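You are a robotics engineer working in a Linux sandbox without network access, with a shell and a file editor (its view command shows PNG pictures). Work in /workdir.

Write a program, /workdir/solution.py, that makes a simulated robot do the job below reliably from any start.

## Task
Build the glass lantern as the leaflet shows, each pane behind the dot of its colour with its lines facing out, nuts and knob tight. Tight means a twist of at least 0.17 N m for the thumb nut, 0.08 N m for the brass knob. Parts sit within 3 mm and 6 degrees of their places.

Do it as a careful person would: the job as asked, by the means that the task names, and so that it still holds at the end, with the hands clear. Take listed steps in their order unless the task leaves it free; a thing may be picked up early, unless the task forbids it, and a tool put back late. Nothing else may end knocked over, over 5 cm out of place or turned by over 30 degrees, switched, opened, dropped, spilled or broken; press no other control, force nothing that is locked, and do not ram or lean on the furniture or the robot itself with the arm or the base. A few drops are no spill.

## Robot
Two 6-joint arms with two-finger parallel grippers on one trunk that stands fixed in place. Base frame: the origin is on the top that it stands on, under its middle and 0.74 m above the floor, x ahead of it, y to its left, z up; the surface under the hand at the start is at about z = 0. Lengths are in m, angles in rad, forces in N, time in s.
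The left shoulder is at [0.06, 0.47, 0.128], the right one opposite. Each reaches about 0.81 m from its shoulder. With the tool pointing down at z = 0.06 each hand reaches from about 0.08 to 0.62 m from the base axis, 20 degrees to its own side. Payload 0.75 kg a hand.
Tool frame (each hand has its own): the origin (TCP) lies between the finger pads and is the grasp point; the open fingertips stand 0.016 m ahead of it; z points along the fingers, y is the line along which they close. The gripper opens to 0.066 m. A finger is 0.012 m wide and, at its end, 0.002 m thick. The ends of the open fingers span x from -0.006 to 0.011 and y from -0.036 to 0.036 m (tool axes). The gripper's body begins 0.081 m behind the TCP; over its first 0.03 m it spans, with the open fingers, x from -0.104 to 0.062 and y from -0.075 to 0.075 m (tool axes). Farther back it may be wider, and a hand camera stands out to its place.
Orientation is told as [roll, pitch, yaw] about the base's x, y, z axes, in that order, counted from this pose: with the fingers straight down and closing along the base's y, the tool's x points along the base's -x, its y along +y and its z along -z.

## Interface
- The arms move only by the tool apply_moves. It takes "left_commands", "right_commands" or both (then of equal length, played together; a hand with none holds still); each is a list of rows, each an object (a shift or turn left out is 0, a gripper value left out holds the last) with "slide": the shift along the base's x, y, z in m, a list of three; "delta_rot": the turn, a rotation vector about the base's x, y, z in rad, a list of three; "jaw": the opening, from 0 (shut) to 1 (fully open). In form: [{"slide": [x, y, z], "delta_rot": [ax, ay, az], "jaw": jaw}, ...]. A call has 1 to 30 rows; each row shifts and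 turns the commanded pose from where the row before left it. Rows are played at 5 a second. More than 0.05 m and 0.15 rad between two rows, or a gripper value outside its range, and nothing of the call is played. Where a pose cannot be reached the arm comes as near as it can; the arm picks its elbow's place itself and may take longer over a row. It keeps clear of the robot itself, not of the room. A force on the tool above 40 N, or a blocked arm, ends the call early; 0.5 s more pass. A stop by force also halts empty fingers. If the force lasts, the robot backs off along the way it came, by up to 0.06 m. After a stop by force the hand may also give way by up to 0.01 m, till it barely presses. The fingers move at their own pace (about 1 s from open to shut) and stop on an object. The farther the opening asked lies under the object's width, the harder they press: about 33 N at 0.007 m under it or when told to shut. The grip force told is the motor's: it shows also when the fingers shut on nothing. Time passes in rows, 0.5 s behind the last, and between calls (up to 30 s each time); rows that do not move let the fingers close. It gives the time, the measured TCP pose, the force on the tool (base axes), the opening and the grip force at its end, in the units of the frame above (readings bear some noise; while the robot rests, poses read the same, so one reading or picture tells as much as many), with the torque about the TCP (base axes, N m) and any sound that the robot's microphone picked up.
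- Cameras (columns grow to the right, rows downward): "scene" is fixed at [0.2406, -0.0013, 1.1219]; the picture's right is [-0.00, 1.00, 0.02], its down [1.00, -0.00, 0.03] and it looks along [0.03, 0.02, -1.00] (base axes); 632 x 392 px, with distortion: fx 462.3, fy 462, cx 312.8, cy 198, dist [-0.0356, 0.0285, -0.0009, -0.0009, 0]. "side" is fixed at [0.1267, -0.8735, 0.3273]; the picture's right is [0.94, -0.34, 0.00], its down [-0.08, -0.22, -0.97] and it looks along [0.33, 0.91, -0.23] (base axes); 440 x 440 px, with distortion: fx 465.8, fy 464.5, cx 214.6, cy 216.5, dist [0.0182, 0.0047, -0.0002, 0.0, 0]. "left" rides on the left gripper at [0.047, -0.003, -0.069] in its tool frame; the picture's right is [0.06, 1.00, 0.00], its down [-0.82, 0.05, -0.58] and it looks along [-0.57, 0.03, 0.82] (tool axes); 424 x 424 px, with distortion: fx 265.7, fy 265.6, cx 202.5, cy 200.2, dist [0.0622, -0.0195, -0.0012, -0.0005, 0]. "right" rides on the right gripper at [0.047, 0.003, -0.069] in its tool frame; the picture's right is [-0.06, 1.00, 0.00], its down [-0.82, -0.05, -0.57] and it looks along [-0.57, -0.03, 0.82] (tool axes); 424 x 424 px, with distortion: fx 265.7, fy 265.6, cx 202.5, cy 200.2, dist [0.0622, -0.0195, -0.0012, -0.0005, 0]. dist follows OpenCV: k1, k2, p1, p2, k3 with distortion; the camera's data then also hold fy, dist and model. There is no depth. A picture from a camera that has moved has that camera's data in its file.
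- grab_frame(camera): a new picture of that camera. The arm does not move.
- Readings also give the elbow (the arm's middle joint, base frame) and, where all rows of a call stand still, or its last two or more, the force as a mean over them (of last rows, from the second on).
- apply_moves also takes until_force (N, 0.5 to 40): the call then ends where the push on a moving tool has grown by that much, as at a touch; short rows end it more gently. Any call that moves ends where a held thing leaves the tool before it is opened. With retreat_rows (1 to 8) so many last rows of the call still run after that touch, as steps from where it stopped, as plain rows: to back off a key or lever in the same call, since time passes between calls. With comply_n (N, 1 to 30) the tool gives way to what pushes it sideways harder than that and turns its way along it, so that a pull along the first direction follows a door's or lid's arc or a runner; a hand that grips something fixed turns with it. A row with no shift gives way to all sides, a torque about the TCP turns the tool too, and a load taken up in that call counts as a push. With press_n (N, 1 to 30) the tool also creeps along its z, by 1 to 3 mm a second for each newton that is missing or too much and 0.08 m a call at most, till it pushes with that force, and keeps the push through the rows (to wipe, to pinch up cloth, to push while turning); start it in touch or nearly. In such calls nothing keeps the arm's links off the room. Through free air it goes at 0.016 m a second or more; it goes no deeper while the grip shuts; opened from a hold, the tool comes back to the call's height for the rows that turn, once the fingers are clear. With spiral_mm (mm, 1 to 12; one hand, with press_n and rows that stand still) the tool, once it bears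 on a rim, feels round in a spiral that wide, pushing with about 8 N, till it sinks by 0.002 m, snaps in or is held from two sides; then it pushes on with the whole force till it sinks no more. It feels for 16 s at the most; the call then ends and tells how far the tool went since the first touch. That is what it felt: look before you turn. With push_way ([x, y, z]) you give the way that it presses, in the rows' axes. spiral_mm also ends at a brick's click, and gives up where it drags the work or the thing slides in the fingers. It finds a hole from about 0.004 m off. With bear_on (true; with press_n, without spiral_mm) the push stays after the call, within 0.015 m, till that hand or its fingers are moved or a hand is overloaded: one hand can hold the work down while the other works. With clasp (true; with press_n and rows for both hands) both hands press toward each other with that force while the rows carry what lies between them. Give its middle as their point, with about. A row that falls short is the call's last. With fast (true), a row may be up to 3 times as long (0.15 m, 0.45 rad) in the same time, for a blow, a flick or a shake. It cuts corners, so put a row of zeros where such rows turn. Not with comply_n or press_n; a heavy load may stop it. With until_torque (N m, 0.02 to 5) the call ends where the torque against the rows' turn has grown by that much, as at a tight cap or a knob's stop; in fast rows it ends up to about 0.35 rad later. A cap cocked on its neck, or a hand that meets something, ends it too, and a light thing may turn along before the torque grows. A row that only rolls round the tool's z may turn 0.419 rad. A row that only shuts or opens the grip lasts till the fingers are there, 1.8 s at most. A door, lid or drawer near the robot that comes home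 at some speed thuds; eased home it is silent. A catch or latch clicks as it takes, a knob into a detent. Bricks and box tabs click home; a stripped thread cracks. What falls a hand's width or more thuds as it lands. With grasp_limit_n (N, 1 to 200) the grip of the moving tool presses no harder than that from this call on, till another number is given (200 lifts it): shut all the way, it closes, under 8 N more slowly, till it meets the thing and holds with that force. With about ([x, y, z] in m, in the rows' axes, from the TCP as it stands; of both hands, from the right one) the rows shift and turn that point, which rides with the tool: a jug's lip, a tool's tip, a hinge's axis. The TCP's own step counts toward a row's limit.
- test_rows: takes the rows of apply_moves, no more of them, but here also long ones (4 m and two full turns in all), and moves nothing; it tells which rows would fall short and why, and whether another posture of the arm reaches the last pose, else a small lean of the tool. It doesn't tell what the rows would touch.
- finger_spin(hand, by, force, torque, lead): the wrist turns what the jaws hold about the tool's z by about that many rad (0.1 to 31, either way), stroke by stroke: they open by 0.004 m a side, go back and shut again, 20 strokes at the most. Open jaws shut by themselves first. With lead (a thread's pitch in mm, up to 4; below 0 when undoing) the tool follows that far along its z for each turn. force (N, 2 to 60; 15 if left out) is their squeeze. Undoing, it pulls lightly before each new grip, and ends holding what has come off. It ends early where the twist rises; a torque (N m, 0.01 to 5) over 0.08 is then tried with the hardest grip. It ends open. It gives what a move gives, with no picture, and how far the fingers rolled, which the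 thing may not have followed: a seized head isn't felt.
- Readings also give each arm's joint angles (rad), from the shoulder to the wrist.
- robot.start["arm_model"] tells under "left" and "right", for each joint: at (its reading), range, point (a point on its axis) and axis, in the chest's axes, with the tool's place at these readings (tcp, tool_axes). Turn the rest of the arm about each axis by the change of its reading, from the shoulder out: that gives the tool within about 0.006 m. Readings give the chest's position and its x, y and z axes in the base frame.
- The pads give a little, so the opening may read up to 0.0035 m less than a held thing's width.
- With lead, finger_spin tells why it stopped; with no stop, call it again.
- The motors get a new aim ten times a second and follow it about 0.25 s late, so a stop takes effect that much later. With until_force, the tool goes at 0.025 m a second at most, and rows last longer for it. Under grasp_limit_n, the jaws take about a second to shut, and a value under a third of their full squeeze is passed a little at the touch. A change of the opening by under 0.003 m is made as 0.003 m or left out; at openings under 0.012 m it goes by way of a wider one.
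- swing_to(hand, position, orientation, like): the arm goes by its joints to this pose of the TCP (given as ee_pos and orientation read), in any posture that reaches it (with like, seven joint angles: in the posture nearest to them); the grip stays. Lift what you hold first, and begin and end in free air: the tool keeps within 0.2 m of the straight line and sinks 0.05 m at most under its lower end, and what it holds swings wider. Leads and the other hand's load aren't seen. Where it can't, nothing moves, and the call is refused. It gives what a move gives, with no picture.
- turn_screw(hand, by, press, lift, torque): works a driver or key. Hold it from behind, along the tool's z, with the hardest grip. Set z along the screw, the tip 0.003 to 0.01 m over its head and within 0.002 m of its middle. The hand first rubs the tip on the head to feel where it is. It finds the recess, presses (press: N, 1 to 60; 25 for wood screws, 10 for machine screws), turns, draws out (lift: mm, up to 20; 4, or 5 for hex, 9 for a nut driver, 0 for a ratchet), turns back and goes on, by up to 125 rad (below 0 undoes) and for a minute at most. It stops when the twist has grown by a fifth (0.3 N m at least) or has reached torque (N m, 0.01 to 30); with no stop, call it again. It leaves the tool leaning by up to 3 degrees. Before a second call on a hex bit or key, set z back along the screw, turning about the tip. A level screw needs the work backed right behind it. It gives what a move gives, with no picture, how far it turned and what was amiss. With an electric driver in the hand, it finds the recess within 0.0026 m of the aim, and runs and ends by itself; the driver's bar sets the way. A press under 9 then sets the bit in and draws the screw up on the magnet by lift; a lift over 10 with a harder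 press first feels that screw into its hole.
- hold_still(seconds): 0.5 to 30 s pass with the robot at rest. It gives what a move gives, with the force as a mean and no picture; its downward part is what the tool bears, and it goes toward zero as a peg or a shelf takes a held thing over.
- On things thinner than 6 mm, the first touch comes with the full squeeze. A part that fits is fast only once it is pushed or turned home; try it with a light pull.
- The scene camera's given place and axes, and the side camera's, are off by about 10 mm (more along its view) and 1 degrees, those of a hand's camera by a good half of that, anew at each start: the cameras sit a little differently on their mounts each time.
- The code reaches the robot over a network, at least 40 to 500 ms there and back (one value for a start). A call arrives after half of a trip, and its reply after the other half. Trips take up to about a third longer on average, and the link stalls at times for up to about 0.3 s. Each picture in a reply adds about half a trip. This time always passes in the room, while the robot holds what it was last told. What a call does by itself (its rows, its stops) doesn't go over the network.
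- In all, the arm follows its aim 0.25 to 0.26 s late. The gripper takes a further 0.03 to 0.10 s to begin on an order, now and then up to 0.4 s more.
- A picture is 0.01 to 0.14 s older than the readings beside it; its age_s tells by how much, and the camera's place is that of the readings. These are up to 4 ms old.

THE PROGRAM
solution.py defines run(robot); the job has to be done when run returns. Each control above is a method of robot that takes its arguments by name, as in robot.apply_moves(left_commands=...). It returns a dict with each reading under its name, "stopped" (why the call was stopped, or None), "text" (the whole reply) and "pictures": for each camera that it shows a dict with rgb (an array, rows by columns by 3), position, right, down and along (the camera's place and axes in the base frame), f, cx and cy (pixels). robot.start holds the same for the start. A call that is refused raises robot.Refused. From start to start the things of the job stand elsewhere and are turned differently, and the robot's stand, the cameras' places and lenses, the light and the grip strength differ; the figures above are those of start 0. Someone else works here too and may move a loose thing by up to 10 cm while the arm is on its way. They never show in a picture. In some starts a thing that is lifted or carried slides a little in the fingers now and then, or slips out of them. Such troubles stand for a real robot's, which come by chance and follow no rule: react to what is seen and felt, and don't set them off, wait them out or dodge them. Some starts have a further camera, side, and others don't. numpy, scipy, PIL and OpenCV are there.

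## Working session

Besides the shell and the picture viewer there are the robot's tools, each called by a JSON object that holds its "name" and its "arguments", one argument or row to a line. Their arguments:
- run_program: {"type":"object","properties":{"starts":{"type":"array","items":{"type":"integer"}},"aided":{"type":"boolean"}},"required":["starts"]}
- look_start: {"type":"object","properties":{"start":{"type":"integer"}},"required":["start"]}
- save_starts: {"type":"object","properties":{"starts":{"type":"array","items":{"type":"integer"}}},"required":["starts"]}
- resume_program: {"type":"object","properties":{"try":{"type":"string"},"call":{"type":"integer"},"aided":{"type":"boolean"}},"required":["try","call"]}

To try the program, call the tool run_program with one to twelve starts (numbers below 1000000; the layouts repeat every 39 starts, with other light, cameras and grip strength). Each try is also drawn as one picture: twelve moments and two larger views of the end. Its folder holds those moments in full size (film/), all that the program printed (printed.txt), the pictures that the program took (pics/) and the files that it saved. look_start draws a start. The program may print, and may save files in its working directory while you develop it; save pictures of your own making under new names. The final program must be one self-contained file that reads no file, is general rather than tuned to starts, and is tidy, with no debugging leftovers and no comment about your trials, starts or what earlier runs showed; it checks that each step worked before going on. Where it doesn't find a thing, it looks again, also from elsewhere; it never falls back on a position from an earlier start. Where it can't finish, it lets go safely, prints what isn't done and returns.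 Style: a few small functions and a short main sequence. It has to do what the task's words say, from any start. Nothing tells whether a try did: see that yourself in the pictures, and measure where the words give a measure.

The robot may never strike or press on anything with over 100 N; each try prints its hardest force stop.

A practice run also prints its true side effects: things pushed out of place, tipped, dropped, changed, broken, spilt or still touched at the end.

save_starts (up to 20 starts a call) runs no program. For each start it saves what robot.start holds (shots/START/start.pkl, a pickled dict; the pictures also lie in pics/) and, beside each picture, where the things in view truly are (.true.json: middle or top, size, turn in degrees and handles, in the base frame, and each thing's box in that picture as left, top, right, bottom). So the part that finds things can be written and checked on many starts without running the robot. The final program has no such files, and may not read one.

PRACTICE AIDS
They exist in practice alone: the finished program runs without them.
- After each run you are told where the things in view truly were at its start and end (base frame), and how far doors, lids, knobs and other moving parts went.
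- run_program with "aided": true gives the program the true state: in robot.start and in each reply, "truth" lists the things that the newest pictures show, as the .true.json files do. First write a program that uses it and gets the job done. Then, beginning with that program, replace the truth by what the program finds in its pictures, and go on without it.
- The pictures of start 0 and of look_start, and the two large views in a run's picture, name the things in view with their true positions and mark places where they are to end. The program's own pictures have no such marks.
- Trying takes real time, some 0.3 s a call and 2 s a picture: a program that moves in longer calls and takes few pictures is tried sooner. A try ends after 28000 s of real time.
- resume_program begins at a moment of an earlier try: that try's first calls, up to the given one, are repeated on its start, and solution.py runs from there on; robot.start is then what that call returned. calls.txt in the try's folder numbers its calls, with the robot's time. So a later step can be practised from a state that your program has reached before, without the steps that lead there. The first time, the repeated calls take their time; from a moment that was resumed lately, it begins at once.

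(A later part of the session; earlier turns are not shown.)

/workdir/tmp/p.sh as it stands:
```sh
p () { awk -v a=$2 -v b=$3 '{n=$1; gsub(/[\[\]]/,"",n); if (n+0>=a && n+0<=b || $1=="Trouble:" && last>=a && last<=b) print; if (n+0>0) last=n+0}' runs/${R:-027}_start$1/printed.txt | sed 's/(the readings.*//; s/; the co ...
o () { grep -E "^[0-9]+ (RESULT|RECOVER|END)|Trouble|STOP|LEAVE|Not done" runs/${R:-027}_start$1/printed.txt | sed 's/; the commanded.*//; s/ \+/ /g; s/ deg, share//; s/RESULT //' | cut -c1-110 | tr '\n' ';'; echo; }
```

{"name": "run_program", "arguments": {
  "starts": [86,89,90,91,92,93,96,97]
}}

```text
start 86: the program ran to its end; ended at 2105 s after 1233 calls; force stops 0; side effects: none; picture: runs/029_start86/film.png
truly, at the start (base frame, m): slate lantern base middle [0.314, 0.034, 0.072], turned 83.0 degrees; grooved post middle [0.254, 0.354, 0.067], turned 0.0 degrees; grooved post middle [0.254, 0.289, 0.067], turned 0.0 degrees; grooved post middle [0.254, 0.224, 0.067], turned 0.0 degrees; grooved post middle [0.314, 0.354, 0.067], turned 0.0 degrees; grooved post middle [0.314, 0.289, 0.067], turned 0.0 degrees; grooved post middle [0.314, 0.224, 0.067], turned 0.0 degrees; red pane middle [0.157, -0.279, 0.062], turned -170.0 degrees; orange pane middle [0.136, -0.16, 0.062], turned -170.0 degrees; yellow pane middle [0.17, -0.357, 0.062], turned -170.0 degrees; green pane middle [0.143, -0.2, 0.062], turned -170.0 degrees; blue pane middle [0.163, -0.318, 0.062], turned -170.0 degrees; purple pane middle [0.15, -0.239, 0.062], turned -170.0 degrees; glass candle cup middle [0.384, -0.133, 0.016], turned 158.0 degrees; votive candle middle [0.442, -0.373, 0.025], turned 33.0 degrees; top ring middle [0.541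, 0.38, 0.02], turned -111.0 degrees
truly, at the end (base frame, m): slate lantern base middle [0.216, -0.021, 0.072], turned 102.0 degrees; grooved post middle [0.201, 0.05, 0.073], turned 100.0 degrees; grooved post middle [0.162, -0.069, 0.073], turned -140.0 degrees; grooved post middle [0.23, -0.092, 0.073], turned -78.0 degrees; grooved post middle [0.27, 0.026, 0.073], turned 41.0 degrees; grooved post middle [0.147, 0.002, 0.073], turned 162.0 degrees; grooved post middle [0.284, -0.043, 0.073], turned -18.0 degrees; red pane middle [0.276, -0.008, 0.075], turned 101.0 degrees; orange pane middle [0.236, 0.037, 0.075], turned 162.0 degrees; yellow pane middle [0.174, 0.025, 0.075], turned -138.0 degrees; green pane middle [0.154, -0.034, 0.075], turned -78.0 degrees; blue pane middle [0.197, -0.081, 0.075], turned -18.0 degrees; purple pane middle [0.256, -0.068, 0.075], turned 42.0 degrees; glass candle cup middle [0.215, -0.021, 0.036], turned 154.0 degrees; votive candle middle [0.216, -0.02, 0.05], turned 90.0 degrees; top ring middle [0.215, -0.021, 0.13], turned 162.0 degrees
ut 1
  1150 WATCH right d 0.226 dip 0.30 skew -0.25 along -0.96 lean 0.92 (2.5s)
  1152 M regrip 0.90/106 L 0.88/269 off 0.2 -0.8 0.1 0.0 tilt -0.0 0.0 | part 0.2 -0.1 0.4 | base -0.5 -0.8 0.3 -0.2 | cam -2.1 -2.0 0.2
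  1155 M close_in 0.81/106 L 0.84/253 off 0.2 -0.9 0.2 0.0 tilt -0.0 -0.0 | part 0.4 0.8 -0.8 | base 0.1 0.1 -0.9 0.2 | cam 0.0 -0.0 -0.8
  1156 grip nut opening 0.0239 off -0.4 -0.1 0.9 h 0.2
  1157 roll -0.35 did -0.34 moved [-0.1  0.2 -0.1] torque -0.05 [ 1.  -3.2  2.5] 0.0236
Trouble: the nut has slipped from the fingers
Not done: thumb nut 1, thumb nut 2, thumb nut 3, cap, knob
  [1160] STOP apply_moves stopped in row 3 (left hand): the held thing left the tool; the commanded pose is now the measured one
Trouble: stopped in row 3 (left hand): the held thing left the tool; the commanded pose is now the measured one
1160 RECOVER
  1231 LANTERN -0.9 2.1 0.9 -0.0 0.0 1.1 1s
1231 STOCK complete 6s cap(563,-322,0) nut(193,289,14) nut(178,347,13) knob(406,-229,0)
1233 END

start 89: the program ran to its end; ended at 3034 s after 1506 calls; force stops 0; side effects: none; picture: runs/029_start89/film.png
truly, at the start (base frame, m): slate lantern base middle [0.248, -0.01, 0.072], turned 172.0 degrees; grooved post middle [0.277, 0.352, 0.067], turned 10.0 degrees; grooved post middle [0.287, 0.288, 0.067], turned 10.0 degrees; grooved post middle [0.298, 0.224, 0.067], turned 10.0 degrees; grooved post middle [0.336, 0.362, 0.067], turned 10.0 degrees; grooved post middle [0.347, 0.298, 0.067], turned 10.0 degrees; grooved post middle [0.357, 0.234, 0.067], turned 10.0 degrees; red pane middle [0.27, -0.319, 0.062], turned 175.0 degrees; orange pane middle [0.28, -0.2, 0.062], turned 175.0 degrees; yellow pane middle [0.263, -0.399, 0.062], turned 175.0 degrees; green pane middle [0.277, -0.239, 0.062], turned 175.0 degrees; blue pane middle [0.267, -0.359, 0.062], turned 175.0 degrees; purple pane middle [0.274, -0.279, 0.062], turned 175.0 degrees; glass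 candle cup middle [0.385, -0.194, 0.016], turned 52.0 degrees; votive candle middle [0.498, -0.36, 0.025], turned -174.0 degrees; top ring middle [0.559, 0.367, 0.02], turned -80.0 degrees
truly, at the end (base frame, m): slate lantern base middle [0.225, -0.032, 0.072], turned 170.0 degrees; grooved post middle [0.297, -0.045, 0.073], turned -11.0 degrees; grooved post middle [0.18, -0.088, 0.073], turned -129.0 degrees; grooved post middle [0.201, 0.035, 0.073], turned 109.0 degrees; grooved post middle [0.272, 0.023, 0.073], turned 49.0 degrees; grooved post middle [0.251, -0.1, 0.073], turned -71.0 degrees; grooved post middle [0.155, -0.02, 0.073], turned 170.0 degrees; red pane middle [0.237, 0.029, 0.075], turned 170.0 degrees; yellow pane middle [0.168, -0.053, 0.075], turned -70.0 degrees; blue pane middle [0.266, -0.054, 0.07], turned 58.0 degrees; purple pane middle [0.284, -0.011, 0.075], turned 111.0 degrees; glass candle cup middle [0.226, -0.031, 0.036], turned -3.0 degrees; votive candle middle [0.226, -0.032, 0.05], turned -124.0 degrees; top ring middle [0.226, -0.033, 0.13], turned 170.0 degrees; copper cowl middle [0.226, -0.033, 0.149], turned -32.0 degrees; thumb nut middle [0.154, -0.02, 0.14], turned -154.0 degrees
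1 M close_in 0.71/120 L 0.84/375 off 0.4 -0.3 -0.4 0.0 tilt 0.0 0.0 | part -0.3 -0.7 -0.5 | base -0.2 -0.2 -0.1 0.0 | cam -0.2 -0.0 -0.1
  1494 M close_in 0.76/118 L 0.84/374 off 0.2 -0.3 -0.1 0.0 tilt 0.0 0.0 | part -0.1 -0.3 -0.0 | base 0.1 0.0 0.1 0.0 | cam 0.1 0.0 0.2
  1495 grip knob opening 0.0238 off -0.1 0.5 -0.8 h -0.1
  1496 roll -0.35 did -0.34 moved [-0.2  0.6 -0.7] torque -0.04 [ 6.5 18.5 19.8] 0.0238
  [1497] STOP apply_moves stopped in row 30 (right hand): the torque grew by the amount asked; the commanded pose is now the measured one
  1497 roll 3.90 did 3.89 moved [ -3.5   0.6 -10.6] torque -0.02 [ 2.8 11.9  9.4] 0.0215
  1498 roll 0.00 did -0.00 moved [-0.2  0.  -0.2] torque 0.00 [-1.1  1.5 25.1] 0.0215
  1499 TIGHT True push 13 torques -0.04 -0.02 0.00 0.17 [-1.3 -2.5 20.5]
  1504 M leave 0.79/135 L 0.83/451 off 0.4 0.3 0.0 0.0 tilt 0.0 -0.0 | part 1.2 0.4 -0.2 | base 0.1 -0.4 -0.2 -0.5 | cam 0.2 -0.2 -0.2
1504 RESULT knob [0.4 0.3 0. ] 0.0 deg, share 0.79
1506 END

start 90: the program ran to its end; ended at 3246 s after 1611 calls; force stops 0; side effects: none; picture: runs/029_start90/film.png
truly, at the start (base frame, m): slate lantern base middle [0.324, 0.041, 0.072], turned 177.0 degrees; grooved post middle [0.245, 0.386, 0.067], turned -3.0 degrees; grooved post middle [0.241, 0.321, 0.067], turned -3.0 degrees; grooved post middle [0.237, 0.256, 0.067], turned -3.0 degrees; grooved post middle [0.305, 0.382, 0.067], turned -3.0 degrees; grooved post middle [0.301, 0.318, 0.067], turned -3.0 degrees; grooved post middle [0.297, 0.253, 0.067], turned -3.0 degrees; red pane middle [0.225, -0.265, 0.062], turned -169.0 degrees; orange pane middle [0.201, -0.147, 0.062], turned -169.0 degrees; yellow pane middle [0.241, -0.343, 0.062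], turned -169.0 degrees; green pane middle [0.209, -0.186, 0.062], turned -169.0 degrees; blue pane middle [0.233, -0.304, 0.062], turned -169.0 degrees; purple pane middle [0.217, -0.225, 0.062], turned -169.0 degrees; glass candle cup middle [0.334, -0.122, 0.016], turned 99.0 degrees; votive candle middle [0.407, -0.328, 0.025], turned -157.0 degrees; top ring middle [0.525, 0.412, 0.02], turned -64.0 degrees
truly, at the end (base frame, m): slate lantern base middle [0.185, -0.01, 0.072], turned -144.0 degrees; grooved post middle [0.127, -0.052, 0.073], turned -143.0 degrees; grooved post middle [0.177, 0.061, 0.073], turned 97.0 degrees; grooved post middle [0.243, 0.032, 0.073], turned 36.0 degrees; grooved post middle [0.25, -0.04, 0.073], turned -24.0 degrees; grooved post middle [0.119, 0.019, 0.073], turned 157.0 degrees; grooved post middle [0.192, -0.082, 0.073], turned -85.0 degrees; red pane middle [0.148, 0.04, 0.075], turned -144.0 degrees; orange pane middle [0.123, -0.016, 0.075], turned -84.0 degrees; yellow pane middle [0.159, -0.066, 0.075], turned -24.0 degrees; green pane middle [0.221, -0.061, 0.075], turned 35.0 degrees; blue pane middle [0.246, -0.005, 0.075], turned 96.0 degrees; purple pane middle [0.209, 0.046, 0.075], turned 156.0 degrees; glass candle cup middle [0.186, -0.009, 0.036], turned 75.0 degrees; votive candle middle [0.185, -0.009, 0.05], turned -106.0 degrees; top ring middle [0.185, -0.01, 0.13], turned -144.0 degrees
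 0.0238 off 0.3 0.1 -1.1 h 0.7
  1591 roll -0.35 did -0.34 moved [ 0.1 -0.1 -0.1] torque -0.07 [-0.7 -2.8  4.6] 0.0238
  1592 roll 3.90 did 3.90 moved [-0.2 -0.2 -1.1] torque 0.02 [ 3.9 11.8 25. ] 0.0238
  1592 TIGHT False push 11 torques -0.07 0.02 [ 3.9 11.8 25. ]
  1598 M close_in 0.62/139 L 0.85/359 off 0.3 -0.0 0.2 0.0 tilt 0.0 -0.0 | part -0.0 -0.0 0.2 | base 0.2 -0.1 0.1 -0.0 | cam 0.2 -0.2 0.0
  1599 grip knob opening 0.0238 off -0.5 -0.2 0.2 h 0.2
  1600 roll -0.35 did -0.34 moved [ 0.3 -0.4 -0.4] torque -0.07 [ 2.2  5.5 11.2] 0.0238
  1601 roll 3.90 did 3.89 moved [ 0.5 -2.1 -8.6] torque 0.18 [ 1.   0.7 11. ] 0.0218
  1602 roll 0.00 did 0.01 moved [ 0.1  0.4 -1.4] torque -0.01 [ 5.5 17.3 25.9] 0.0215
  1604 TIGHT True push 11 torques -0.07 0.18 -0.01 0.06 0.21 [ 3.5  8.1 19.5]
  1609 M leave 0.76/136 L 0.81/409 off -0.1 0.1 -0.1 0.0 tilt 0.0 -0.0 | part -0.4 -3.0 -0.2 | base 0.2 -0.0 -0.1 0.2 | cam 0.1 -0.1 -0.3
1609 RESULT knob [-0.1  0.1 -0.1] 0.0 deg, share 0.76
1611 END

start 91: the program ran to its end; ended at 2509 s after 1456 calls; force stops 1, the hardest at 40 N; side effects: none; picture: runs/029_start91/film.png
truly, at the start (base frame, m): slate lantern base middle [0.369, 0.011, 0.072], turned 121.0 degrees; grooved post middle [0.218, 0.333, 0.067], turned 7.0 degrees; grooved post middle [0.226, 0.268, 0.067], turned 7.0 degrees; grooved post middle [0.234, 0.204, 0.067], turned 7.0 degrees; grooved post middle [0.278, 0.34, 0.067], turned 7.0 degrees; grooved post middle [0.286, 0.276, 0.067], turned 7.0 degrees; grooved post middle [0.294, 0.211, 0.067], turned 7.0 degrees; red pane middle [0.29, -0.295, 0.062], turned -180.0 degrees; orange pane middle [0.29, -0.175, 0.062], turned -180.0 degrees; yellow pane middle [0.29,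 -0.375, 0.062], turned -180.0 degrees; green pane middle [0.29, -0.215, 0.062], turned -180.0 degrees; blue pane middle [0.29, -0.335, 0.062], turned -180.0 degrees; purple pane middle [0.29, -0.255, 0.062], turned -180.0 degrees; glass candle cup middle [0.472, -0.212, 0.016], turned -5.0 degrees; votive candle middle [0.287, -0.442, 0.025], turned 122.0 degrees; top ring middle [0.516, 0.379, 0.02], turned -93.0 degrees
truly, at the end (base frame, m): slate lantern base middle [0.211, -0.045, 0.072], turned 148.0 degrees; grooved post middle [0.208, -0.117, 0.073], turned -93.0 degrees; grooved post middle [0.148, -0.079, 0.073], turned -151.0 degrees; grooved post middle [0.214, 0.027, 0.073], turned 86.0 degrees; grooved post middle [0.271, -0.083, 0.073], turned -32.0 degrees; grooved post middle [0.274, -0.012, 0.073], turned 27.0 degrees; grooved post middle [0.15, -0.007, 0.073], turned 149.0 degrees; red pane middle [0.244, 0.008, 0.075], turned 148.0 degrees; orange pane middle [0.181, 0.01, 0.075], turned -152.0 degrees; yellow pane middle [0.148, -0.043, 0.075], turned -92.0 degrees; green pane middle [0.178, -0.098, 0.075], turned -32.0 degrees; blue pane middle [0.239, -0.1, 0.075], turned 28.0 degrees; purple pane middle [0.272, -0.047, 0.075], turned 88.0 degrees; glass candle cup middle [0.211, -0.045, 0.036], turned 52.0 degrees; votive candle middle [0.211, -0.043, 0.05], turned 134.0 degrees; top ring middle [0.211, -0.046, 0.13], turned -152.0 degrees
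1
  1369 M close_in 0.86/105 L 0.79/335 off 0.3 -0.4 -0.1 0.0 tilt -0.0 0.0 | part -0.2 0.1 0.1 | base -0.3 -0.3 0.2 0.0 | cam -0.3 -0.2 0.2
  1372 M close_in 0.86/94 L 0.79/337 off 0.2 -0.3 -0.1 0.0 tilt -0.0 -0.0 | part 0.4 0.6 -0.2 | base 0.3 0.2 -0.1 -0.0 | cam 0.2 0.1 -0.3
  1373 grip nut opening 0.0222 off -0.6 -0.4 0.8 h -0.1
  1374 roll -0.35 did -0.33 moved [-1.3 -2.5 -0.5] torque -0.35 [ 1.6 -7.8  3.6] 0.0236
  [1375] STOP apply_moves stopped in row 11 (left hand): the held thing left the tool; the commanded pose is now the measured one
Trouble: the nut has slipped from the fingers
Not done: thumb nut 1, thumb nut 2, thumb nut 3, cap, knob
  1378 fit held/set_down nut 0.19 n[12] 0.7 0.3 0.3 0.0 -0.0 -0.0
  1383 fit standing/set_down nut 0.00 n[64] 0.0 0.0 0.0 0.0 0.0 0.0
Trouble: the nut did not stay where it was set down
1383 RECOVER
  1454 LANTERN -0.1 1.5 1.9 0.0 -0.0 0.2 5s
1454 STOCK complete 13s cap(162,-271,2) nut(178,202,13) nut(164,321,13) knob(477,-342,2)
1456 END

start 92: the program ran to its end; ended at 3447 s after 1778 calls; force stops 0; side effects: none; picture: runs/029_start92/film.png
truly, at the start (base frame, m): slate lantern base middle [0.346, -0.004, 0.072], turned -6.0 degrees; grooved post middle [0.219, 0.349, 0.067], turned 15.0 degrees; grooved post middle [0.237, 0.286, 0.067], turned 15.0 degrees; grooved post middle [0.254, 0.223, 0.067], turned 15.0 degrees; grooved post middle [0.277, 0.364, 0.067], turned 15.0 degrees; grooved post middle [0.294, 0.302, 0.067], turned 15.0 degrees; grooved post middle [0.312, 0.239, 0.067], turned 15.0 degrees; red pane middle [0.215, -0.289, 0.062], turned 147.0 degrees; orange pane middle [0.281, -0.188, 0.062], turned 147.0 degrees; yellow pane middle [0.171, -0.355, 0.062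], turned 147.0 degrees; green pane middle [0.259, -0.222, 0.062], turned 147.0 degrees; blue pane middle [0.193, -0.322, 0.062], turned 147.0 degrees; purple pane middle [0.237, -0.255, 0.062], turned 147.0 degrees; glass candle cup middle [0.44, -0.239, 0.016], turned -151.0 degrees; votive candle middle [0.147, -0.063, 0.025], turned -155.0 degrees; top ring middle [0.615, 0.316, 0.02], turned -92.0 degrees
truly, at the end (base frame, m): slate lantern base middle [0.222, -0.04, 0.072], turned -23.0 degrees; grooved post middle [0.279, 0.003, 0.073], turned 38.0 degrees; grooved post middle [0.165, -0.083, 0.073], turned -144.0 degrees; grooved post middle [0.156, -0.012, 0.073], turned 157.0 degrees; grooved post middle [0.213, 0.031, 0.073], turned 98.0 degrees; grooved post middle [0.289, -0.068, 0.073], turned -22.0 degrees; grooved post middle [0.232, -0.111, 0.073], turned -83.0 degrees; red pane middle [0.197, -0.098, 0.075], turned -23.0 degrees; orange pane middle [0.26, -0.09, 0.075], turned 37.0 degrees; yellow pane middle [0.284, -0.033, 0.075], turned 98.0 degrees; green pane middle [0.245, 0.017, 0.075], turned 157.0 degrees; blue pane middle [0.184, 0.009, 0.075], turned -143.0 degrees; purple pane middle [0.16, -0.048, 0.075], turned -82.0 degrees; glass candle cup middle [0.222, -0.04, 0.036], turned -143.0 degrees; votive candle middle [0.223, -0.04, 0.05], turned -177.0 degrees; top ring middle [0.222, -0.041, 0.13], turned -143.0 degrees
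roll 3.90 did 3.89 moved [ 1.6  0.5 -1. ] torque 0.00 [ 5.8 13.1 21. ] 0.0238
  1757 TIGHT False push 11 torques -0.09 0.00 [ 5.8 13.1 21. ]
  1763 M close_in 0.78/119 L 0.91/433 off -0.1 -0.2 0.7 0.0 tilt 0.0 -0.0 | part -0.0 0.1 0.8 | base 0.0 0.1 0.5 -0.1 | cam 0.3 0.4 0.6
  1766 M close_in 0.78/121 L 0.91/438 off -0.1 0.1 0.6 0.0 tilt 0.0 -0.0 | part 0.1 -0.3 -0.0 | base 0.1 -0.2 -0.0 -0.1 | cam 0.1 -0.3 -0.0
  1767 grip knob opening 0.0238 off -0.2 -0.1 -0.7 h 0.6
  1768 roll -0.35 did -0.34 moved [-0.  -0.   0.1] torque -0.04 [1.2 2.8 6. ] 0.0238
  1769 roll 3.90 did 3.88 moved [-1.6  0.3 -2.7] torque 0.34 [ 1.3  4.6 12.7] 0.0238
  1770 roll 0.00 did 0.00 moved [-0.  -0.  -0.1] torque 0.04 [ 6.4 17.9 24.6] 0.0238
  1771 TIGHT True push 11 torques -0.04 0.34 0.04 0.22 [ 6.3 18.1 24.4]
  1776 M leave 0.80/135 L 0.89/487 off -0.1 0.2 -0.2 0.0 tilt 0.0 -0.0 | part 0.9 0.0 -0.1 | base 0.0 0.2 0.1 -0.1 | cam -0.1 0.3 -0.0
1776 RESULT knob [-0.1  0.2 -0.2] 0.0 deg, share 0.80
1778 END

start 93: the program ran to its end; ended at 2899 s after 1578 calls; force stops 2, the hardest at 47 N; side effects: none; picture: runs/029_start93/film.png
truly, at the start (base frame, m): slate lantern base middle [0.274, -0.04, 0.072], turned 5.0 degrees; grooved post middle [0.25, 0.295, 0.067], turned -2.0 degrees; grooved post middle [0.248, 0.23, 0.067], turned -2.0 degrees; grooved post middle [0.246, 0.165, 0.067], turned -2.0 degrees; grooved post middle [0.31, 0.293, 0.067], turned -2.0 degrees; grooved post middle [0.308, 0.229, 0.067], turned -2.0 degrees; grooved post middle [0.306, 0.164, 0.067], turned -2.0 degrees; red pane middle [0.274, -0.349, 0.062], turned 179.0 degrees; orange pane middle [0.276, -0.229, 0.062], turned 179.0 degrees; yellow pane middle [0.273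, -0.429, 0.062], turned 179.0 degrees; green pane middle [0.275, -0.269, 0.062], turned 179.0 degrees; blue pane middle [0.274, -0.389, 0.062], turned 179.0 degrees; purple pane middle [0.275, -0.309, 0.062], turned 179.0 degrees; glass candle cup middle [0.08, -0.176, 0.016], turned -112.0 degrees; votive candle middle [0.447, -0.112, 0.025], turned 98.0 degrees; top ring middle [0.529, 0.307, 0.02], turned -88.0 degrees
truly, at the end (base frame, m): slate lantern base middle [0.232, -0.048, 0.072], turned 0.0 degrees; grooved post middle [0.197, 0.014, 0.073], turned 120.0 degrees; grooved post middle [0.268, -0.111, 0.073], turned -61.0 degrees; grooved post middle [0.197, -0.11, 0.073], turned -118.0 degrees; grooved post middle [0.268, 0.015, 0.073], turned 63.0 degrees; grooved post middle [0.304, -0.048, 0.073], turned 2.0 degrees; grooved post middle [0.16, -0.047, 0.073], turned -180.0 degrees; red pane middle [0.233, -0.11, 0.075], turned -1.0 degrees; orange pane middle [0.286, -0.08, 0.075], turned 60.0 degrees; yellow pane middle [0.286, -0.016, 0.075], turned 120.0 degrees; green pane middle [0.233, 0.014, 0.075], turned 180.0 degrees; blue pane middle [0.179, -0.017, 0.075], turned -121.0 degrees; purple pane middle [0.178, -0.078, 0.075], turned -61.0 degrees; glass candle cup middle [0.233, -0.048, 0.036], turned -141.0 degrees; votive candle middle [0.234, -0.048, 0.05], turned 112.0 degrees; top ring middle [0.232, -0.048, 0.13], turned -120.0 degrees
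.0 0.1 0.0 tilt -0.0 -0.0 | part -0.2 -0.4 0.1 | base -0.2 -0.4 0.2 -0.1 | cam -0.2 -0.5 0.3
  1497 grip nut opening 0.0222 off 0.7 0.1 0.9 h 0.1
  1498 roll -0.35 did -0.35 moved [ 4.4 -0.3  0.1] torque -0.09 [ 4.7  4.9 -1.4] 0.0215
  [1499] STOP apply_moves stopped in row 5 (right hand): the torque grew by the amount asked; the commanded pose is now the measured one
Trouble: the nut has slipped from the fingers
Not done: thumb nut 3, cap, knob
  1502 fit held/set_down nut 0.16 n[10] 0.7 -0.2 -0.3 -0.0 -0.0 0.0
  [1504] STOP apply_moves stopped in row 6 (right hand): the force on the tool passed its limit at 47 N (the readings are from after the stop); the commanded pose is now the measured one
Trouble: stopped in row 6 (right hand): the force on the tool passed its limit at 47 N (the readings are from after the stop); the commanded pose is now the measured one
1504 RECOVER
  1576 LANTERN -0.3 -1.8 -1.1 0.0 0.0 -1.5 1s
1576 STOCK complete 5s cap(389,-300,0) knob(479,-314,1)
1578 END

start 96: the program ran to its end; ended at 3334 s after 1675 calls; force stops 1, the hardest at 46 N; side effects: none; picture: runs/029_start96/film.png
truly, at the start (base frame, m): slate lantern base middle [0.386, -0.053, 0.072], turned 35.0 degrees; grooved post middle [0.257, 0.307, 0.067], turned 32.0 degrees; grooved post middle [0.292, 0.252, 0.067], turned 32.0 degrees; grooved post middle [0.326, 0.197, 0.067], turned 32.0 degrees; grooved post middle [0.308, 0.339, 0.067], turned 32.0 degrees; grooved post middle [0.342, 0.284, 0.067], turned 32.0 degrees; grooved post middle [0.377, 0.229, 0.067], turned 32.0 degrees; red pane middle [0.29, -0.345, 0.062], turned -180.0 degrees; orange pane middle [0.29, -0.225, 0.062], turned -180.0 degrees; yellow pane middle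 [0.29, -0.425, 0.062], turned -180.0 degrees; green pane middle [0.29, -0.265, 0.062], turned -180.0 degrees; blue pane middle [0.29, -0.385, 0.062], turned -180.0 degrees; purple pane middle [0.29, -0.305, 0.062], turned -180.0 degrees; glass candle cup middle [0.189, -0.009, 0.016], turned 172.0 degrees; votive candle middle [0.119, -0.299, 0.025], turned -143.0 degrees; top ring middle [0.539, 0.271, 0.02], turned -97.0 degrees
truly, at the end (base frame, m): slate lantern base middle [0.222, -0.047, 0.072], turned 62.0 degrees; grooved post middle [0.26, -0.108, 0.073], turned -58.0 degrees; grooved post middle [0.189, -0.11, 0.073], turned -118.0 degrees; grooved post middle [0.185, 0.014, 0.073], turned 121.0 degrees; grooved post middle [0.294, -0.044, 0.073], turned 2.0 degrees; grooved post middle [0.256, 0.017, 0.073], turned 63.0 degrees; grooved post middle [0.15, -0.049, 0.073], turned -178.0 degrees; red pane middle [0.277, -0.075, 0.075], turned 62.0 degrees; orange pane middle [0.275, -0.012, 0.075], turned 122.0 degrees; yellow pane middle [0.221, 0.015, 0.075], turned -178.0 degrees; green pane middle [0.168, -0.017, 0.075], turned -119.0 degrees; blue pane middle [0.169, -0.078, 0.075], turned -58.0 degrees; purple pane middle [0.224, -0.108, 0.075], turned 2.0 degrees; glass candle cup middle [0.222, -0.046, 0.036], turned -156.0 degrees; votive candle middle [0.221, -0.046, 0.05], turned -142.0 degrees; top ring middle [0.222, -0.047, 0.13], turned -118.0 degrees
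 0.0 0.2 0.0 0.0 | cam 0.1 0.1 0.2
  1595 grip nut opening 0.0232 off 1.0 -0.4 1.4 h 0.5
  1596 roll -0.35 did -0.34 moved [-2.3 -3.1 -0. ] torque -0.11 [ -0.1 -14.5  11.4] 0.022
  [1597] STOP apply_moves stopped in row 5 (left hand): the torque grew by the amount asked; the commanded pose is now the measured one
Trouble: the nut has slipped from the fingers
Not done: thumb nut 1, thumb nut 2, thumb nut 3, cap, knob
  1600 fit held/set_down nut 0.08 n[11] -3.5 -0.2 5.7 0.0 -0.0 -0.0
  [1602] STOP apply_moves stopped in row 7 (left hand): the force on the tool passed its limit at 46 N (the readings are from after the stop); the commanded pose is now the measured one
Trouble: stopped in row 7 (left hand): the force on the tool passed its limit at 46 N (the readings are from after the stop); the commanded pose is now the measured one
1602 RECOVER
  1673 LANTERN -1.2 1.0 -2.3 0.0 -0.0 -0.3 1s
1673 STOCK complete 7s cap(401,-385,0) nut(240,226,13) nut(272,173,13) knob(415,-281,0)
1675 END

start 97: the program ran to its end; ended at 3184 s after 1935 calls; force stops 0; side effects: none; picture: runs/029_start97/film.png
truly, at the start (base frame, m): slate lantern base middle [0.177, -0.019, 0.072], turned 75.0 degrees; grooved post middle [0.258, 0.343, 0.067], turned -6.0 degrees; grooved post middle [0.251, 0.278, 0.067], turned -6.0 degrees; grooved post middle [0.244, 0.214, 0.067], turned -6.0 degrees; grooved post middle [0.318, 0.336, 0.067], turned -6.0 degrees; grooved post middle [0.311, 0.272, 0.067], turned -6.0 degrees; grooved post middle [0.304, 0.207, 0.067], turned -6.0 degrees; red pane middle [0.249, -0.309, 0.062], turned -164.0 degrees; orange pane middle [0.217, -0.193, 0.062], turned -164.0 degrees; yellow pane middle [0.27, -0.386, 0.062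], turned -164.0 degrees; green pane middle [0.227, -0.232, 0.062], turned -164.0 degrees; blue pane middle [0.26, -0.347, 0.062], turned -164.0 degrees; purple pane middle [0.238, -0.27, 0.062], turned -164.0 degrees; glass candle cup middle [0.486, -0.402, 0.016], turned -37.0 degrees; votive candle middle [0.362, -0.043, 0.025], turned -161.0 degrees; top ring middle [0.574, 0.324, 0.02], turned -59.0 degrees
truly, at the end (base frame, m): slate lantern base middle [0.173, -0.013, 0.072], turned 71.0 degrees; grooved post middle [0.102, -0.026, 0.073], turned -169.0 degrees; grooved post middle [0.15, -0.081, 0.073], turned -110.0 degrees; grooved post middle [0.243, 0.001, 0.073], turned 13.0 degrees; grooved post middle [0.126, 0.041, 0.073], turned 131.0 degrees; grooved post middle [0.219, -0.068, 0.073], turned -49.0 degrees; grooved post middle [0.196, 0.055, 0.073], turned 74.0 degrees; red pane middle [0.231, -0.034, 0.075], turned 71.0 degrees; orange pane middle [0.219, 0.028, 0.075], turned 131.0 degrees; yellow pane middle [0.16, 0.047, 0.075], turned -169.0 degrees; green pane middle [0.115, 0.008, 0.075], turned -109.0 degrees; blue pane middle [0.125, -0.053, 0.075], turned -49.0 degrees; purple pane middle [0.184, -0.075, 0.075], turned 11.0 degrees; glass candle cup middle [0.173, -0.013, 0.036], turned -27.0 degrees; votive candle middle [0.173, -0.012, 0.05], turned -156.0 degrees; top ring middle [0.173, -0.014, 0.13], turned -109.0 degrees
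opening 0.0237 off -0.7 0.7 -0.2 h 1.4
  1916 roll -0.35 did -0.34 moved [-0.2  0.  -0.1] torque -0.05 [ 3.  11.4 10.9] 0.0237
  1917 roll 3.90 did 3.90 moved [ 0.4 -0.1 -1.2] torque 0.06 [ 2.3  6.8 15.5] 0.0238
  1917 TIGHT False push 11 torques -0.05 0.06 [ 2.3  6.8 15.5]
  1923 M close_in 0.76/133 L 0.86/419 off 0.3 0.1 0.5 0.0 tilt 0.0 0.0 | part -0.2 0.2 -0.1 | base -0.1 0.0 0.0 -0.0 | cam -0.0 0.3 0.0
  1924 grip knob opening 0.0238 off -1.3 1.1 -0.4 h 0.5
  1925 roll -0.35 did -0.35 moved [ 0.1 -0.2 -0.1] torque -0.06 [ 4.  10.1 11. ] 0.0238
  1926 roll 3.90 did 3.88 moved [ 1.1  0.5 -1.4] torque 0.27 [ 2.8  6.5 14.1] 0.0237
  1927 roll 0.00 did -0.00 moved [ 0.  -0.1 -0.1] torque 0.06 [ 3.2 12.1 20.3] 0.0237
  1928 TIGHT True push 11 torques -0.06 0.27 0.06 0.17 [ 3.3 12.6 21.5]
  1933 M leave 0.82/134 L 0.88/519 off -0.3 -0.1 -0.1 0.0 tilt 0.0 -0.0 | part 0.3 -1.5 -0.3 | base 0.6 -0.4 -0.2 0.1 | cam 0.6 -0.3 -0.0
1933 RESULT knob [-0.3 -0.1 -0.1] 0.0 deg, share 0.82
1935 END
```

```bash
cd /workdir; . tmp/p.sh; export R=029; for s in 86 89 90 91 92 93 96 97; do echo "== $s"; o $s | sed 's/\[[^]]*\] [-0-9.]* 0\.[0-9]*;/;/g'; done
```

```text
== 86
257 cup ;286 candle ;320 post 1 ;351 post 2 ;384 post 3 ;427 post 4 ;459 post 5 ;498 post 6 ;539 red pane ;576 orange pane ;636 yellow pane ;670 green pane ;706 blue pane ;750 purple pane ;791 top ring ;Trouble: the nut has slipped from the fingers;931 RECOVER; [932] STOP apply_moves stopped in row 2 (left hand): the held thing left the tool;Trouble: stopped in row 2 (left hand): the held thing left the tool;932 RECOVER; [1019] STOP apply_moves stopped in row 6 (left hand): the torque grew by the amount asked; [1045] STOP apply_moves stopped in row 9 (left hand): the torque grew by the amount asked; [1074] STOP apply_moves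 stopped in row 7 (left hand): the torque grew by the amount asked;Trouble: the nut has slipped from the fingers;1074 RECOVER;Trouble: the nut has slipped from the fingers;Not done: thumb nut 1, thumb nut 2, thumb nut 3, cap, knob; [1160] STOP apply_moves stopped in row 3 (left hand): the held thing left the tool;Trouble: stopped in row 3 (left hand): the held thing left the tool;1160 RECOVER;1233 END ;
== 89
236 cup ;262 candle ;294 post 1 ;338 post 2 ;367 post 3 ;400 post 4 ;435 post 5 ;469 post 6 ;576 blue pane ;613 purple pane ;662 red pane ;696 orange pane ;730 yellow pane ;766 green pane ;807 top ring ; [930] STOP apply_moves stopped in row 30 (left hand): the held thing left the tool;Trouble: the nut has slipped from the fingers;930 RECOVER; [1017] STOP apply_moves stopped in row 9 (left hand): the torque grew by the amount asked;1024 thumb nut 1 ;1148 thumb nut 2 ; [1266] STOP apply_moves stopped in row 29 (right hand): the torque grew by the amount asked; [1323] STOP apply_moves stopped in row 4 (right hand): the torque grew by the amount asked;1333 thumb nut 3 ;1369 cap ; [1497] STOP apply_moves stopped in row 30 (right hand): the torque grew by the amount asked;1504 knob ;1506 END ;
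== 90
274 cup ;300 candle ;332 post 1 ;364 post 2 ;394 post 3 ;426 post 4 ;Trouble: the post is no longer where it was seen;429 RECOVER;533 post 5 ;565 post 6 ;603 blue pane ;649 purple pane ;695 red pane ;729 orange pane ;775 yellow pane ;811 green pane ;844 top ring ;965 thumb nut 1 ; [1149] STOP apply_moves stopped in row 18 (left hand): the held thing left the tool;Trouble: the nut has slipped from the fingers;1149 RECOVER; [1233] STOP apply_moves stopped in row 5 (left hand): the torque grew by the amount asked;1242 thumb nut 2 ; [1378] STOP apply_moves stopped in row 20 (right hand): the held thing left the tool;Trouble: the nut has slipped from the fingers;1378 RECOVER; [1460] STOP apply_moves stopped in row 5 (right hand): the torque grew by the amount asked;1467 thumb nut 3 ;1492 cap ;1609 knob ;1611 END ;
== 91
273 cup ;305 candle ;337 post 1 ;369 post 2 ;402 post 3 ;510 post 4 ;565 post 5 ;594 post 6 ;631 red pane ;665 orange pane ;711 yellow pane ;754 green pane ;797 blue pane ;838 purple pane ;882 top ring ; [1002] STOP apply_moves stopped in row 26 (left hand): the held thing left the tool;Trouble: the nut has slipped from the fingers;1002 RECOVER; [1089] STOP apply_moves stopped in row 4 (left hand): the torque grew by the amount asked; [1115] STOP apply_moves stopped in row 23 (left hand): the held thing left the tool;Trouble: the nut has slipped from the fingers;1115 RECOVER; [1202] STOP apply_moves stopped in row 8 (left hand): the torque grew by the amount asked; [1225] STOP apply_moves stopped in row 9 (left hand): the force on the tool passed its limit at 40 N (the rea;Trouble: the nut has slipped from the fingers;1225 RECOVER; [1309] STOP apply_moves stopped in row 4 (left hand): the torque grew by the amount asked; [1326] STOP apply_moves stopped in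 row 4 (left hand): the torque grew by the amount asked; [1349] STOP apply_moves stopped in row 5 (left hand): the torque grew by the amount asked; [1375] STOP apply_moves stopped in row 11 (left hand): the held thing left the tool;Trouble: the nut has slipped from the fingers;Not done: thumb nut 1, thumb nut 2, thumb nut 3, cap, knob;Trouble: the nut did not stay where it was set down;1383 RECOVER;1456 END ;
== 92
278 cup ;307 candle ;339 post 1 ;374 post 2 ;404 post 3 ;443 post 4 ;476 post 5 ;508 post 6 ;548 yellow pane ;591 green pane ;625 blue pane ;664 purple pane ;702 red pane ;745 orange pane ;780 top ring ;902 thumb nut 1 ; [1037] STOP apply_moves stopped in row 19 (right hand): the held thing left the tool;Trouble: the nut has slipped from the fingers;1037 RECOVER; [1119] STOP apply_moves stopped in row 7 (right hand): the torque grew by the amount asked; [1145] STOP apply_moves stopped in row 4 (right hand): the torque grew by the amount asked; [1168] STOP apply_moves stopped in row 30 (right hand): the held thing left the tool;Trouble: the nut has slipped from the fingers;1168 RECOVER; [1250] STOP apply_moves stopped in row 4 (right hand): the torque grew by the amount asked;Trouble: the nut has slipped from the fingers;1250 RECOVER; [1332] STOP apply_moves stopped in row 5 (right hand): the torque grew by the amount asked;1339 thumb nut 2 ; [1451] STOP apply_moves stopped in row 12 (right hand): the torque grew by the amount asked; [1513] STOP apply_moves stopped in row 19 (right hand): the held thing left the tool;Trouble: the nut has slipped from the fingers;1513 RECOVER; [1595] STOP apply_moves stopped in row 6 (right hand): the torque grew by the amount asked; [1624] STOP apply_moves stopped in row 5 (right hand): the torque grew by the amount asked;1635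 thumb nut 3 ;1661 cap ;1776 knob ;1778 END ;
== 93
236 cup ;268 candle ;297 post 1 ;329 post 2 ;362 post 3 ;400 post 4 ;529 post 5 ;558 post 6 ;592 yellow pane ;626 green pane ;663 blue pane ;706 purple pane ;741 red pane ;781 orange pane ;807 top ring ;928 thumb nut 1 ; [1071] STOP apply_moves stopped in row 4 (right hand): the torque grew by the amount asked;Trouble: the nut has slipped from the fingers;1097 RECOVER; [1179] STOP apply_moves stopped in row 4 (right hand): the torque grew by the amount asked;1191 thumb nut 2 ; [1328] STOP apply_moves stopped in row 17 (right hand): the force on the tool passed its limit at 40 N (the r;Trouble: the nut has slipped from the fingers;1328 RECOVER; [1410] STOP apply_moves stopped in row 5 (right hand): the torque grew by the amount asked;Trouble: the nut has slipped from the fingers;1410 RECOVER; [1411] STOP apply_moves stopped in row 1 (right hand): the held thing left the tool;Trouble: stopped in row 1 (right hand): the held thing left the tool;1411 RECOVER; [1499] STOP apply_moves stopped in row 5 (right hand): the torque grew by the amount asked;Trouble: the nut has slipped from the fingers;Not done: thumb nut 3, cap, knob; [1504] STOP apply_moves stopped in row 6 (right hand): the force on the tool passed its limit at 47 N (the re;Trouble: stopped in row 6 (right hand): the force on the tool passed its limit at 47 N (the readings are from ;1504 RECOVER;1578 END ;
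== 96
Trouble: the cup is no longer where it was seen;105 RECOVER;467 cup ;501 candle ;533 post 1 ;565 post 2 ;601 post 3 ;642 post 4 ;679 post 5 ;708 post 6 ;757 yellow pane ;811 green pane ;868 blue pane ;915 purple pane ;974 red pane ;1011 orange pane ;1043 top ring ; [1052] STOP apply_moves stopped in row 7 (left hand): the held thing left the tool;Trouble: stopped in row 7 (left hand): the held thing left the tool;1052 RECOVER; [1267] STOP apply_moves stopped in row 15 (left hand): the held thing left the tool;Trouble: the nut has slipped from the fingers;1267 RECOVER; [1354] STOP apply_moves stopped in row 6 (left hand): the torque grew by the amount asked; [1377] STOP apply_moves stopped in row 16 (left hand): the held thing left the tool;Trouble: the nut has slipped from the fingers;1377 RECOVER; [1473] STOP apply_moves stopped in row 5 (left hand): the torque grew by the amount asked; [1502] STOP apply_moves stopped in row 5 (left hand): the torque grew by the amount asked; [1525] STOP apply_moves stopped in row 5 (left hand): the torque grew by the amount asked; [1542] STOP apply_moves stopped in row 5 (left hand): the torque grew by the amount asked; [1571] STOP apply_moves stopped in row 4 (left hand): the torque grew by the amount asked; [1597] STOP apply_moves stopped in row 5 (left hand): the torque grew by the amount asked;Trouble: the nut has slipped from the fingers;Not done: thumb nut 1, thumb nut 2, thumb nut 3, cap, knob; [1602] STOP apply_moves stopped in row 7 (left hand): the force on the tool passed its limit at 46 N (the rea;Trouble: stopped in row 7 (left hand): the force on the tool passed its limit at 46 N (the readings are from a;1602 RECOVER;1675 END ;
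== 97
124 cup ; [140] STOP apply_moves stopped in row 5 (right hand): the held thing left the tool;Trouble: stopped in row 5 (right hand): the held thing left the tool;140 RECOVER;237 candle ;275 post 1 ;304 post 2 ;339 post 3 ;376 post 4 ;421 post 5 ;491 post 6 ;538 red pane ;581 orange pane ;618 yellow pane ;700 green pane ;740 blue pane ;793 purple pane ;829 top ring ; [873] STOP apply_moves stopped in row 5 (left hand): the torque grew by the amount asked;983 thumb nut 1 ;Trouble: the nut is no longer where it was seen;988 RECOVER;Trouble: the fingers do not get round the nut;1406 RECOVER;Trouble: the thumb nut 2 does not get tight;1541 RECOVER;1635 thumb nut 2 ;1778 thumb nut 3 ;1804 cap ;1933 knob ;1935 END ;
```

```bash
cd /workdir; . tmp/p.sh; export R=029; ls -la --time-style=full-iso runs/029_start86 runs/029_start97 | head -20; q () { W=110 p $1 $2 $3 | grep -E "roll|grip|TIGHT|Trouble|STOP" | sed 's/STOP apply_moves stopped in//; s/: the commanded.*//' ; }; q 86 800 1160
```

```text
runs/029_start86:
total 140128
drwxr-xr-x  4 agent agent      4096 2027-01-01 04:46:47.290097881 +0000 .
drwxr-xr-x 75 agent agent      4096 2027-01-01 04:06:51.021983324 +0000 ..
-rw-r--r--  1 agent agent     29791 1970-01-01 00:00:00.000000000 +0000 calls.txt
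drwxr-xr-x  2 agent agent      4096 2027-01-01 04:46:47.190097876 +0000 film
-rw-r--r--  1 agent agent   1520261 1970-01-01 00:00:00.000000000 +0000 film.png
-rw-r--r--  1 agent agent 141732063 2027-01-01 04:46:10.358806133 +0000 log.pkl
drwxr-xr-x  2 agent agent     36864 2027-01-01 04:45:55.904259384 +0000 pics
-rw-r--r--  1 agent agent     44345 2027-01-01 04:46:10.358806133 +0000 printed.txt
-rw-r--r--  1 agent agent     97941 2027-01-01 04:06:48.743112827 +0000 solution.py

runs/029_start97:
total 232624
drwxr-xr-x  4 agent agent      4096 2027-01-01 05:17:44.942186688 +0000 .
drwxr-xr-x 75 agent agent      4096 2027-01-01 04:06:51.021983324 +0000 ..
-rw-r--r--  1 agent agent     47692 1970-01-01 00:00:00.000000000 +0000 calls.txt
drwxr-xr-x  2 agent agent      4096 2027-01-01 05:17:44.782186681 +0000 film
-rw-r--r--  1 agent agent   1557756 1970-01-01 00:00:00.000000000 +0000 film.png
-rw-r--r--  1 agent agent 236320644 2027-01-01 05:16:51.994184157 +0000 log.pkl
 801 grip nut opening 0.0224 off 2.4 -0.7 -0.8 
 818 roll 5.24 did 5.23 moved [ 3.1 1.3 -3.1] torque 0.05 [ 2.4 -3. 4.6] 0.0224
 830 grip nut opening 0.0224 off 0.5 -0.3 -0.2 h 5.5
 832 roll 5.51 did 5.51 moved [ 0.4 0.1 -0.9] torque 0.07 [ 3.4 -6.5 5. ] 0.0224
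 845 grip nut opening 0.0224 off -0.9 0.3 1.8 h 4.2
 847 roll 5.50 did 5.49 moved [-1. 0.2 -1.1] torque 0.07 [ 3.5 -15.1 11.5] 0.0224
 854 grip nut opening 0.0224 off 0.1 -0.1 -0.7 h 2.5
 856 roll 5.50 did 5.49 moved [-0.6 -0.1 -0.6] torque 0.03 [ 1.5 -2.7 0.9] 0.0224
 872 grip nut opening 0.0224 off 0 0.4 0.1 h 2.3
 873 roll -0.35 did -0.34 moved [-0.2 0.1 -0. ] torque 0.00 [ 4.4 -10.4 1.2] 0.0224
 874 roll 3.90 did 3.89 moved [-1.1 -0.6 -0.6] torque 0.08 [-0.5 1.6 -4.5] 0.0224
 874 TIGHT False push 4 torques 0.00 0.08 [-0.5 1.6 -4.5]
 881 grip nut opening 0.0224 off 1.1 0.1 -0.8 h 2.1
 882 roll -0.35 did -0.35 moved [ 0.4 -0.2 0.2] torque -0.09 [ 2.2 -6.2 0.8] 0.0224
 883 roll 3.90 did 3.90 moved [ 1.1 2.1 -0.5] torque 0.05 [ 2.1 -2.4 3.5] 0.0224
 883 TIGHT False push 4 torques -0.09 0.05 [ 2.1 -2.4 3.5]
 899 grip nut opening 0.0224 off -0.5 0.1 -1.9 h 1.5
 900 roll -0.35 did -0.35 moved [-0.2 0.2 0.1] torque -0.04 [ 1. -1.1 1.2] 0.0224
 901 roll 3.90 did 3.89 moved [-1.2 -0.5 -0.6] torque 0.07 [ 0.6 -2.3 1. ] 0.0224
 901 TIGHT False push 4 torques -0.04 0.07 [ 0.6 -2.3 1. ]
 914 grip nut opening 0.0224 off 1.1 0 -1.0 h 0.4
 915 roll -0.35 did -0.34 moved [ 0.5 -0.1 0.1] torque -0.07 [-2.4 10.1 -8.5] 0.0224
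 916 roll 3.90 did 3.89 moved [ 1.3 1.8 -0.7] torque 0.09 [ 3.5 -4.9 7. ] 0.0224
 916 TIGHT False push 4 torques -0.07 0.09 [ 3.5 -4.9 7. ]
 929 grip nut opening 0.0224 off 1.0 0.5 -0.3 h -0.3
 930 roll -0.35 did -0.35 moved [0.2 0. 0.1] torque -0.07 [-0.4 2.9 -3.7] 0.0224
Trouble: the nut has slipped from the fingers
 [932]  row 2 (left hand): the held thing left the tool
Trouble: stopped in row 2 (left hand): the held thing left the tool
 1010 M regrip 0.85/106 L 0.88/270 off 0.6 -1.1 0 0 tilt 0 0 | part -0.2 0.2 -1.3
 1017 grip nut opening 0.0236 off -0.4 -0.1 2.8 h 0.2
 1018 roll -0.35 did -0.33 moved [-0.7 -0.7 -0.2] torque -0.29 [ 2.7 -7.1 3.4] 0.0232
 [1019]  row 6 (left hand): the torque grew by the amount asked
 1019 roll 3.90 did 0.47 moved [-0.4 -0.5 -0.3] torque 0.05 [ 2. -8.1 6.4] 0.0232
 1020 roll 0.00 did -0.00 moved [-0.1 -0. -0.1] torque 0.02 [ 0.4 -6.4 10. ] 0.0232
 1028 TIGHT False push 4 torques -0.29 0.05 0.02 0.17 0.17 0.16 0.21 0.16 0.20 0.18 0.18 [-1.3 0.8 8.2]
 1043 grip nut opening 0.0236 off -0.6 -0.1 1.2 h 0.2
 1044 roll -0.35 did -0.33 moved [-1.2 -0.7 -0.2] torque -0.29 [ 0.1 -1.5 2.6] 0.0232
 [1045]  row 9 (left hand): the torque grew by the amount asked
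 1045 roll 3.90 did 0.97 moved [-6.8 1.3 -2. ] torque -0.10 [ 1.6 -7.3 6.1] 0.0217
 1046 roll 0.00 did -0.01 moved [-0.1 0. -0.1] torque -0.01 [ 1. -2.2 13.3] 0.0217
 1054 TIGHT False push 5 torques -0.29 -0.10 -0.01 0.21 0.20 0.18 0.22 0.21 0.21 0.24 0.22 [-0.3 -2.9 12.9]
 1072 grip nut opening 0.0224 off 0.6 0.3 2.2 h 0.2
 1073 roll -0.35 did -0.34 moved [-2.1 -2.6 -0.4] torque -0.04 [ 0.6 -6.1 1.5] 0.0232
 [1074]  row 7 (left hand): the torque grew by the amount asked
Trouble: the nut has slipped from the fingers
 1152 M regrip 0.90/106 L 0.88/269 off 0.2 -0.8 0.1 0 tilt 0 0 | part 0.2 -0.1 0.4
 1156 grip nut opening 0.0239 off -0.4 -0.1 0.9 h 0.2
 1157 roll -0.35 did -0.34 moved [-0.1 0.2 -0.1] torque -0.05 [ 1. -3.2 2.5] 0.0236
Trouble: the nut has slipped from the fingers
 [1160]  row 3 (left hand): the held thing left the tool
Trouble: stopped in row 3 (left hand): the held thing left the tool
```

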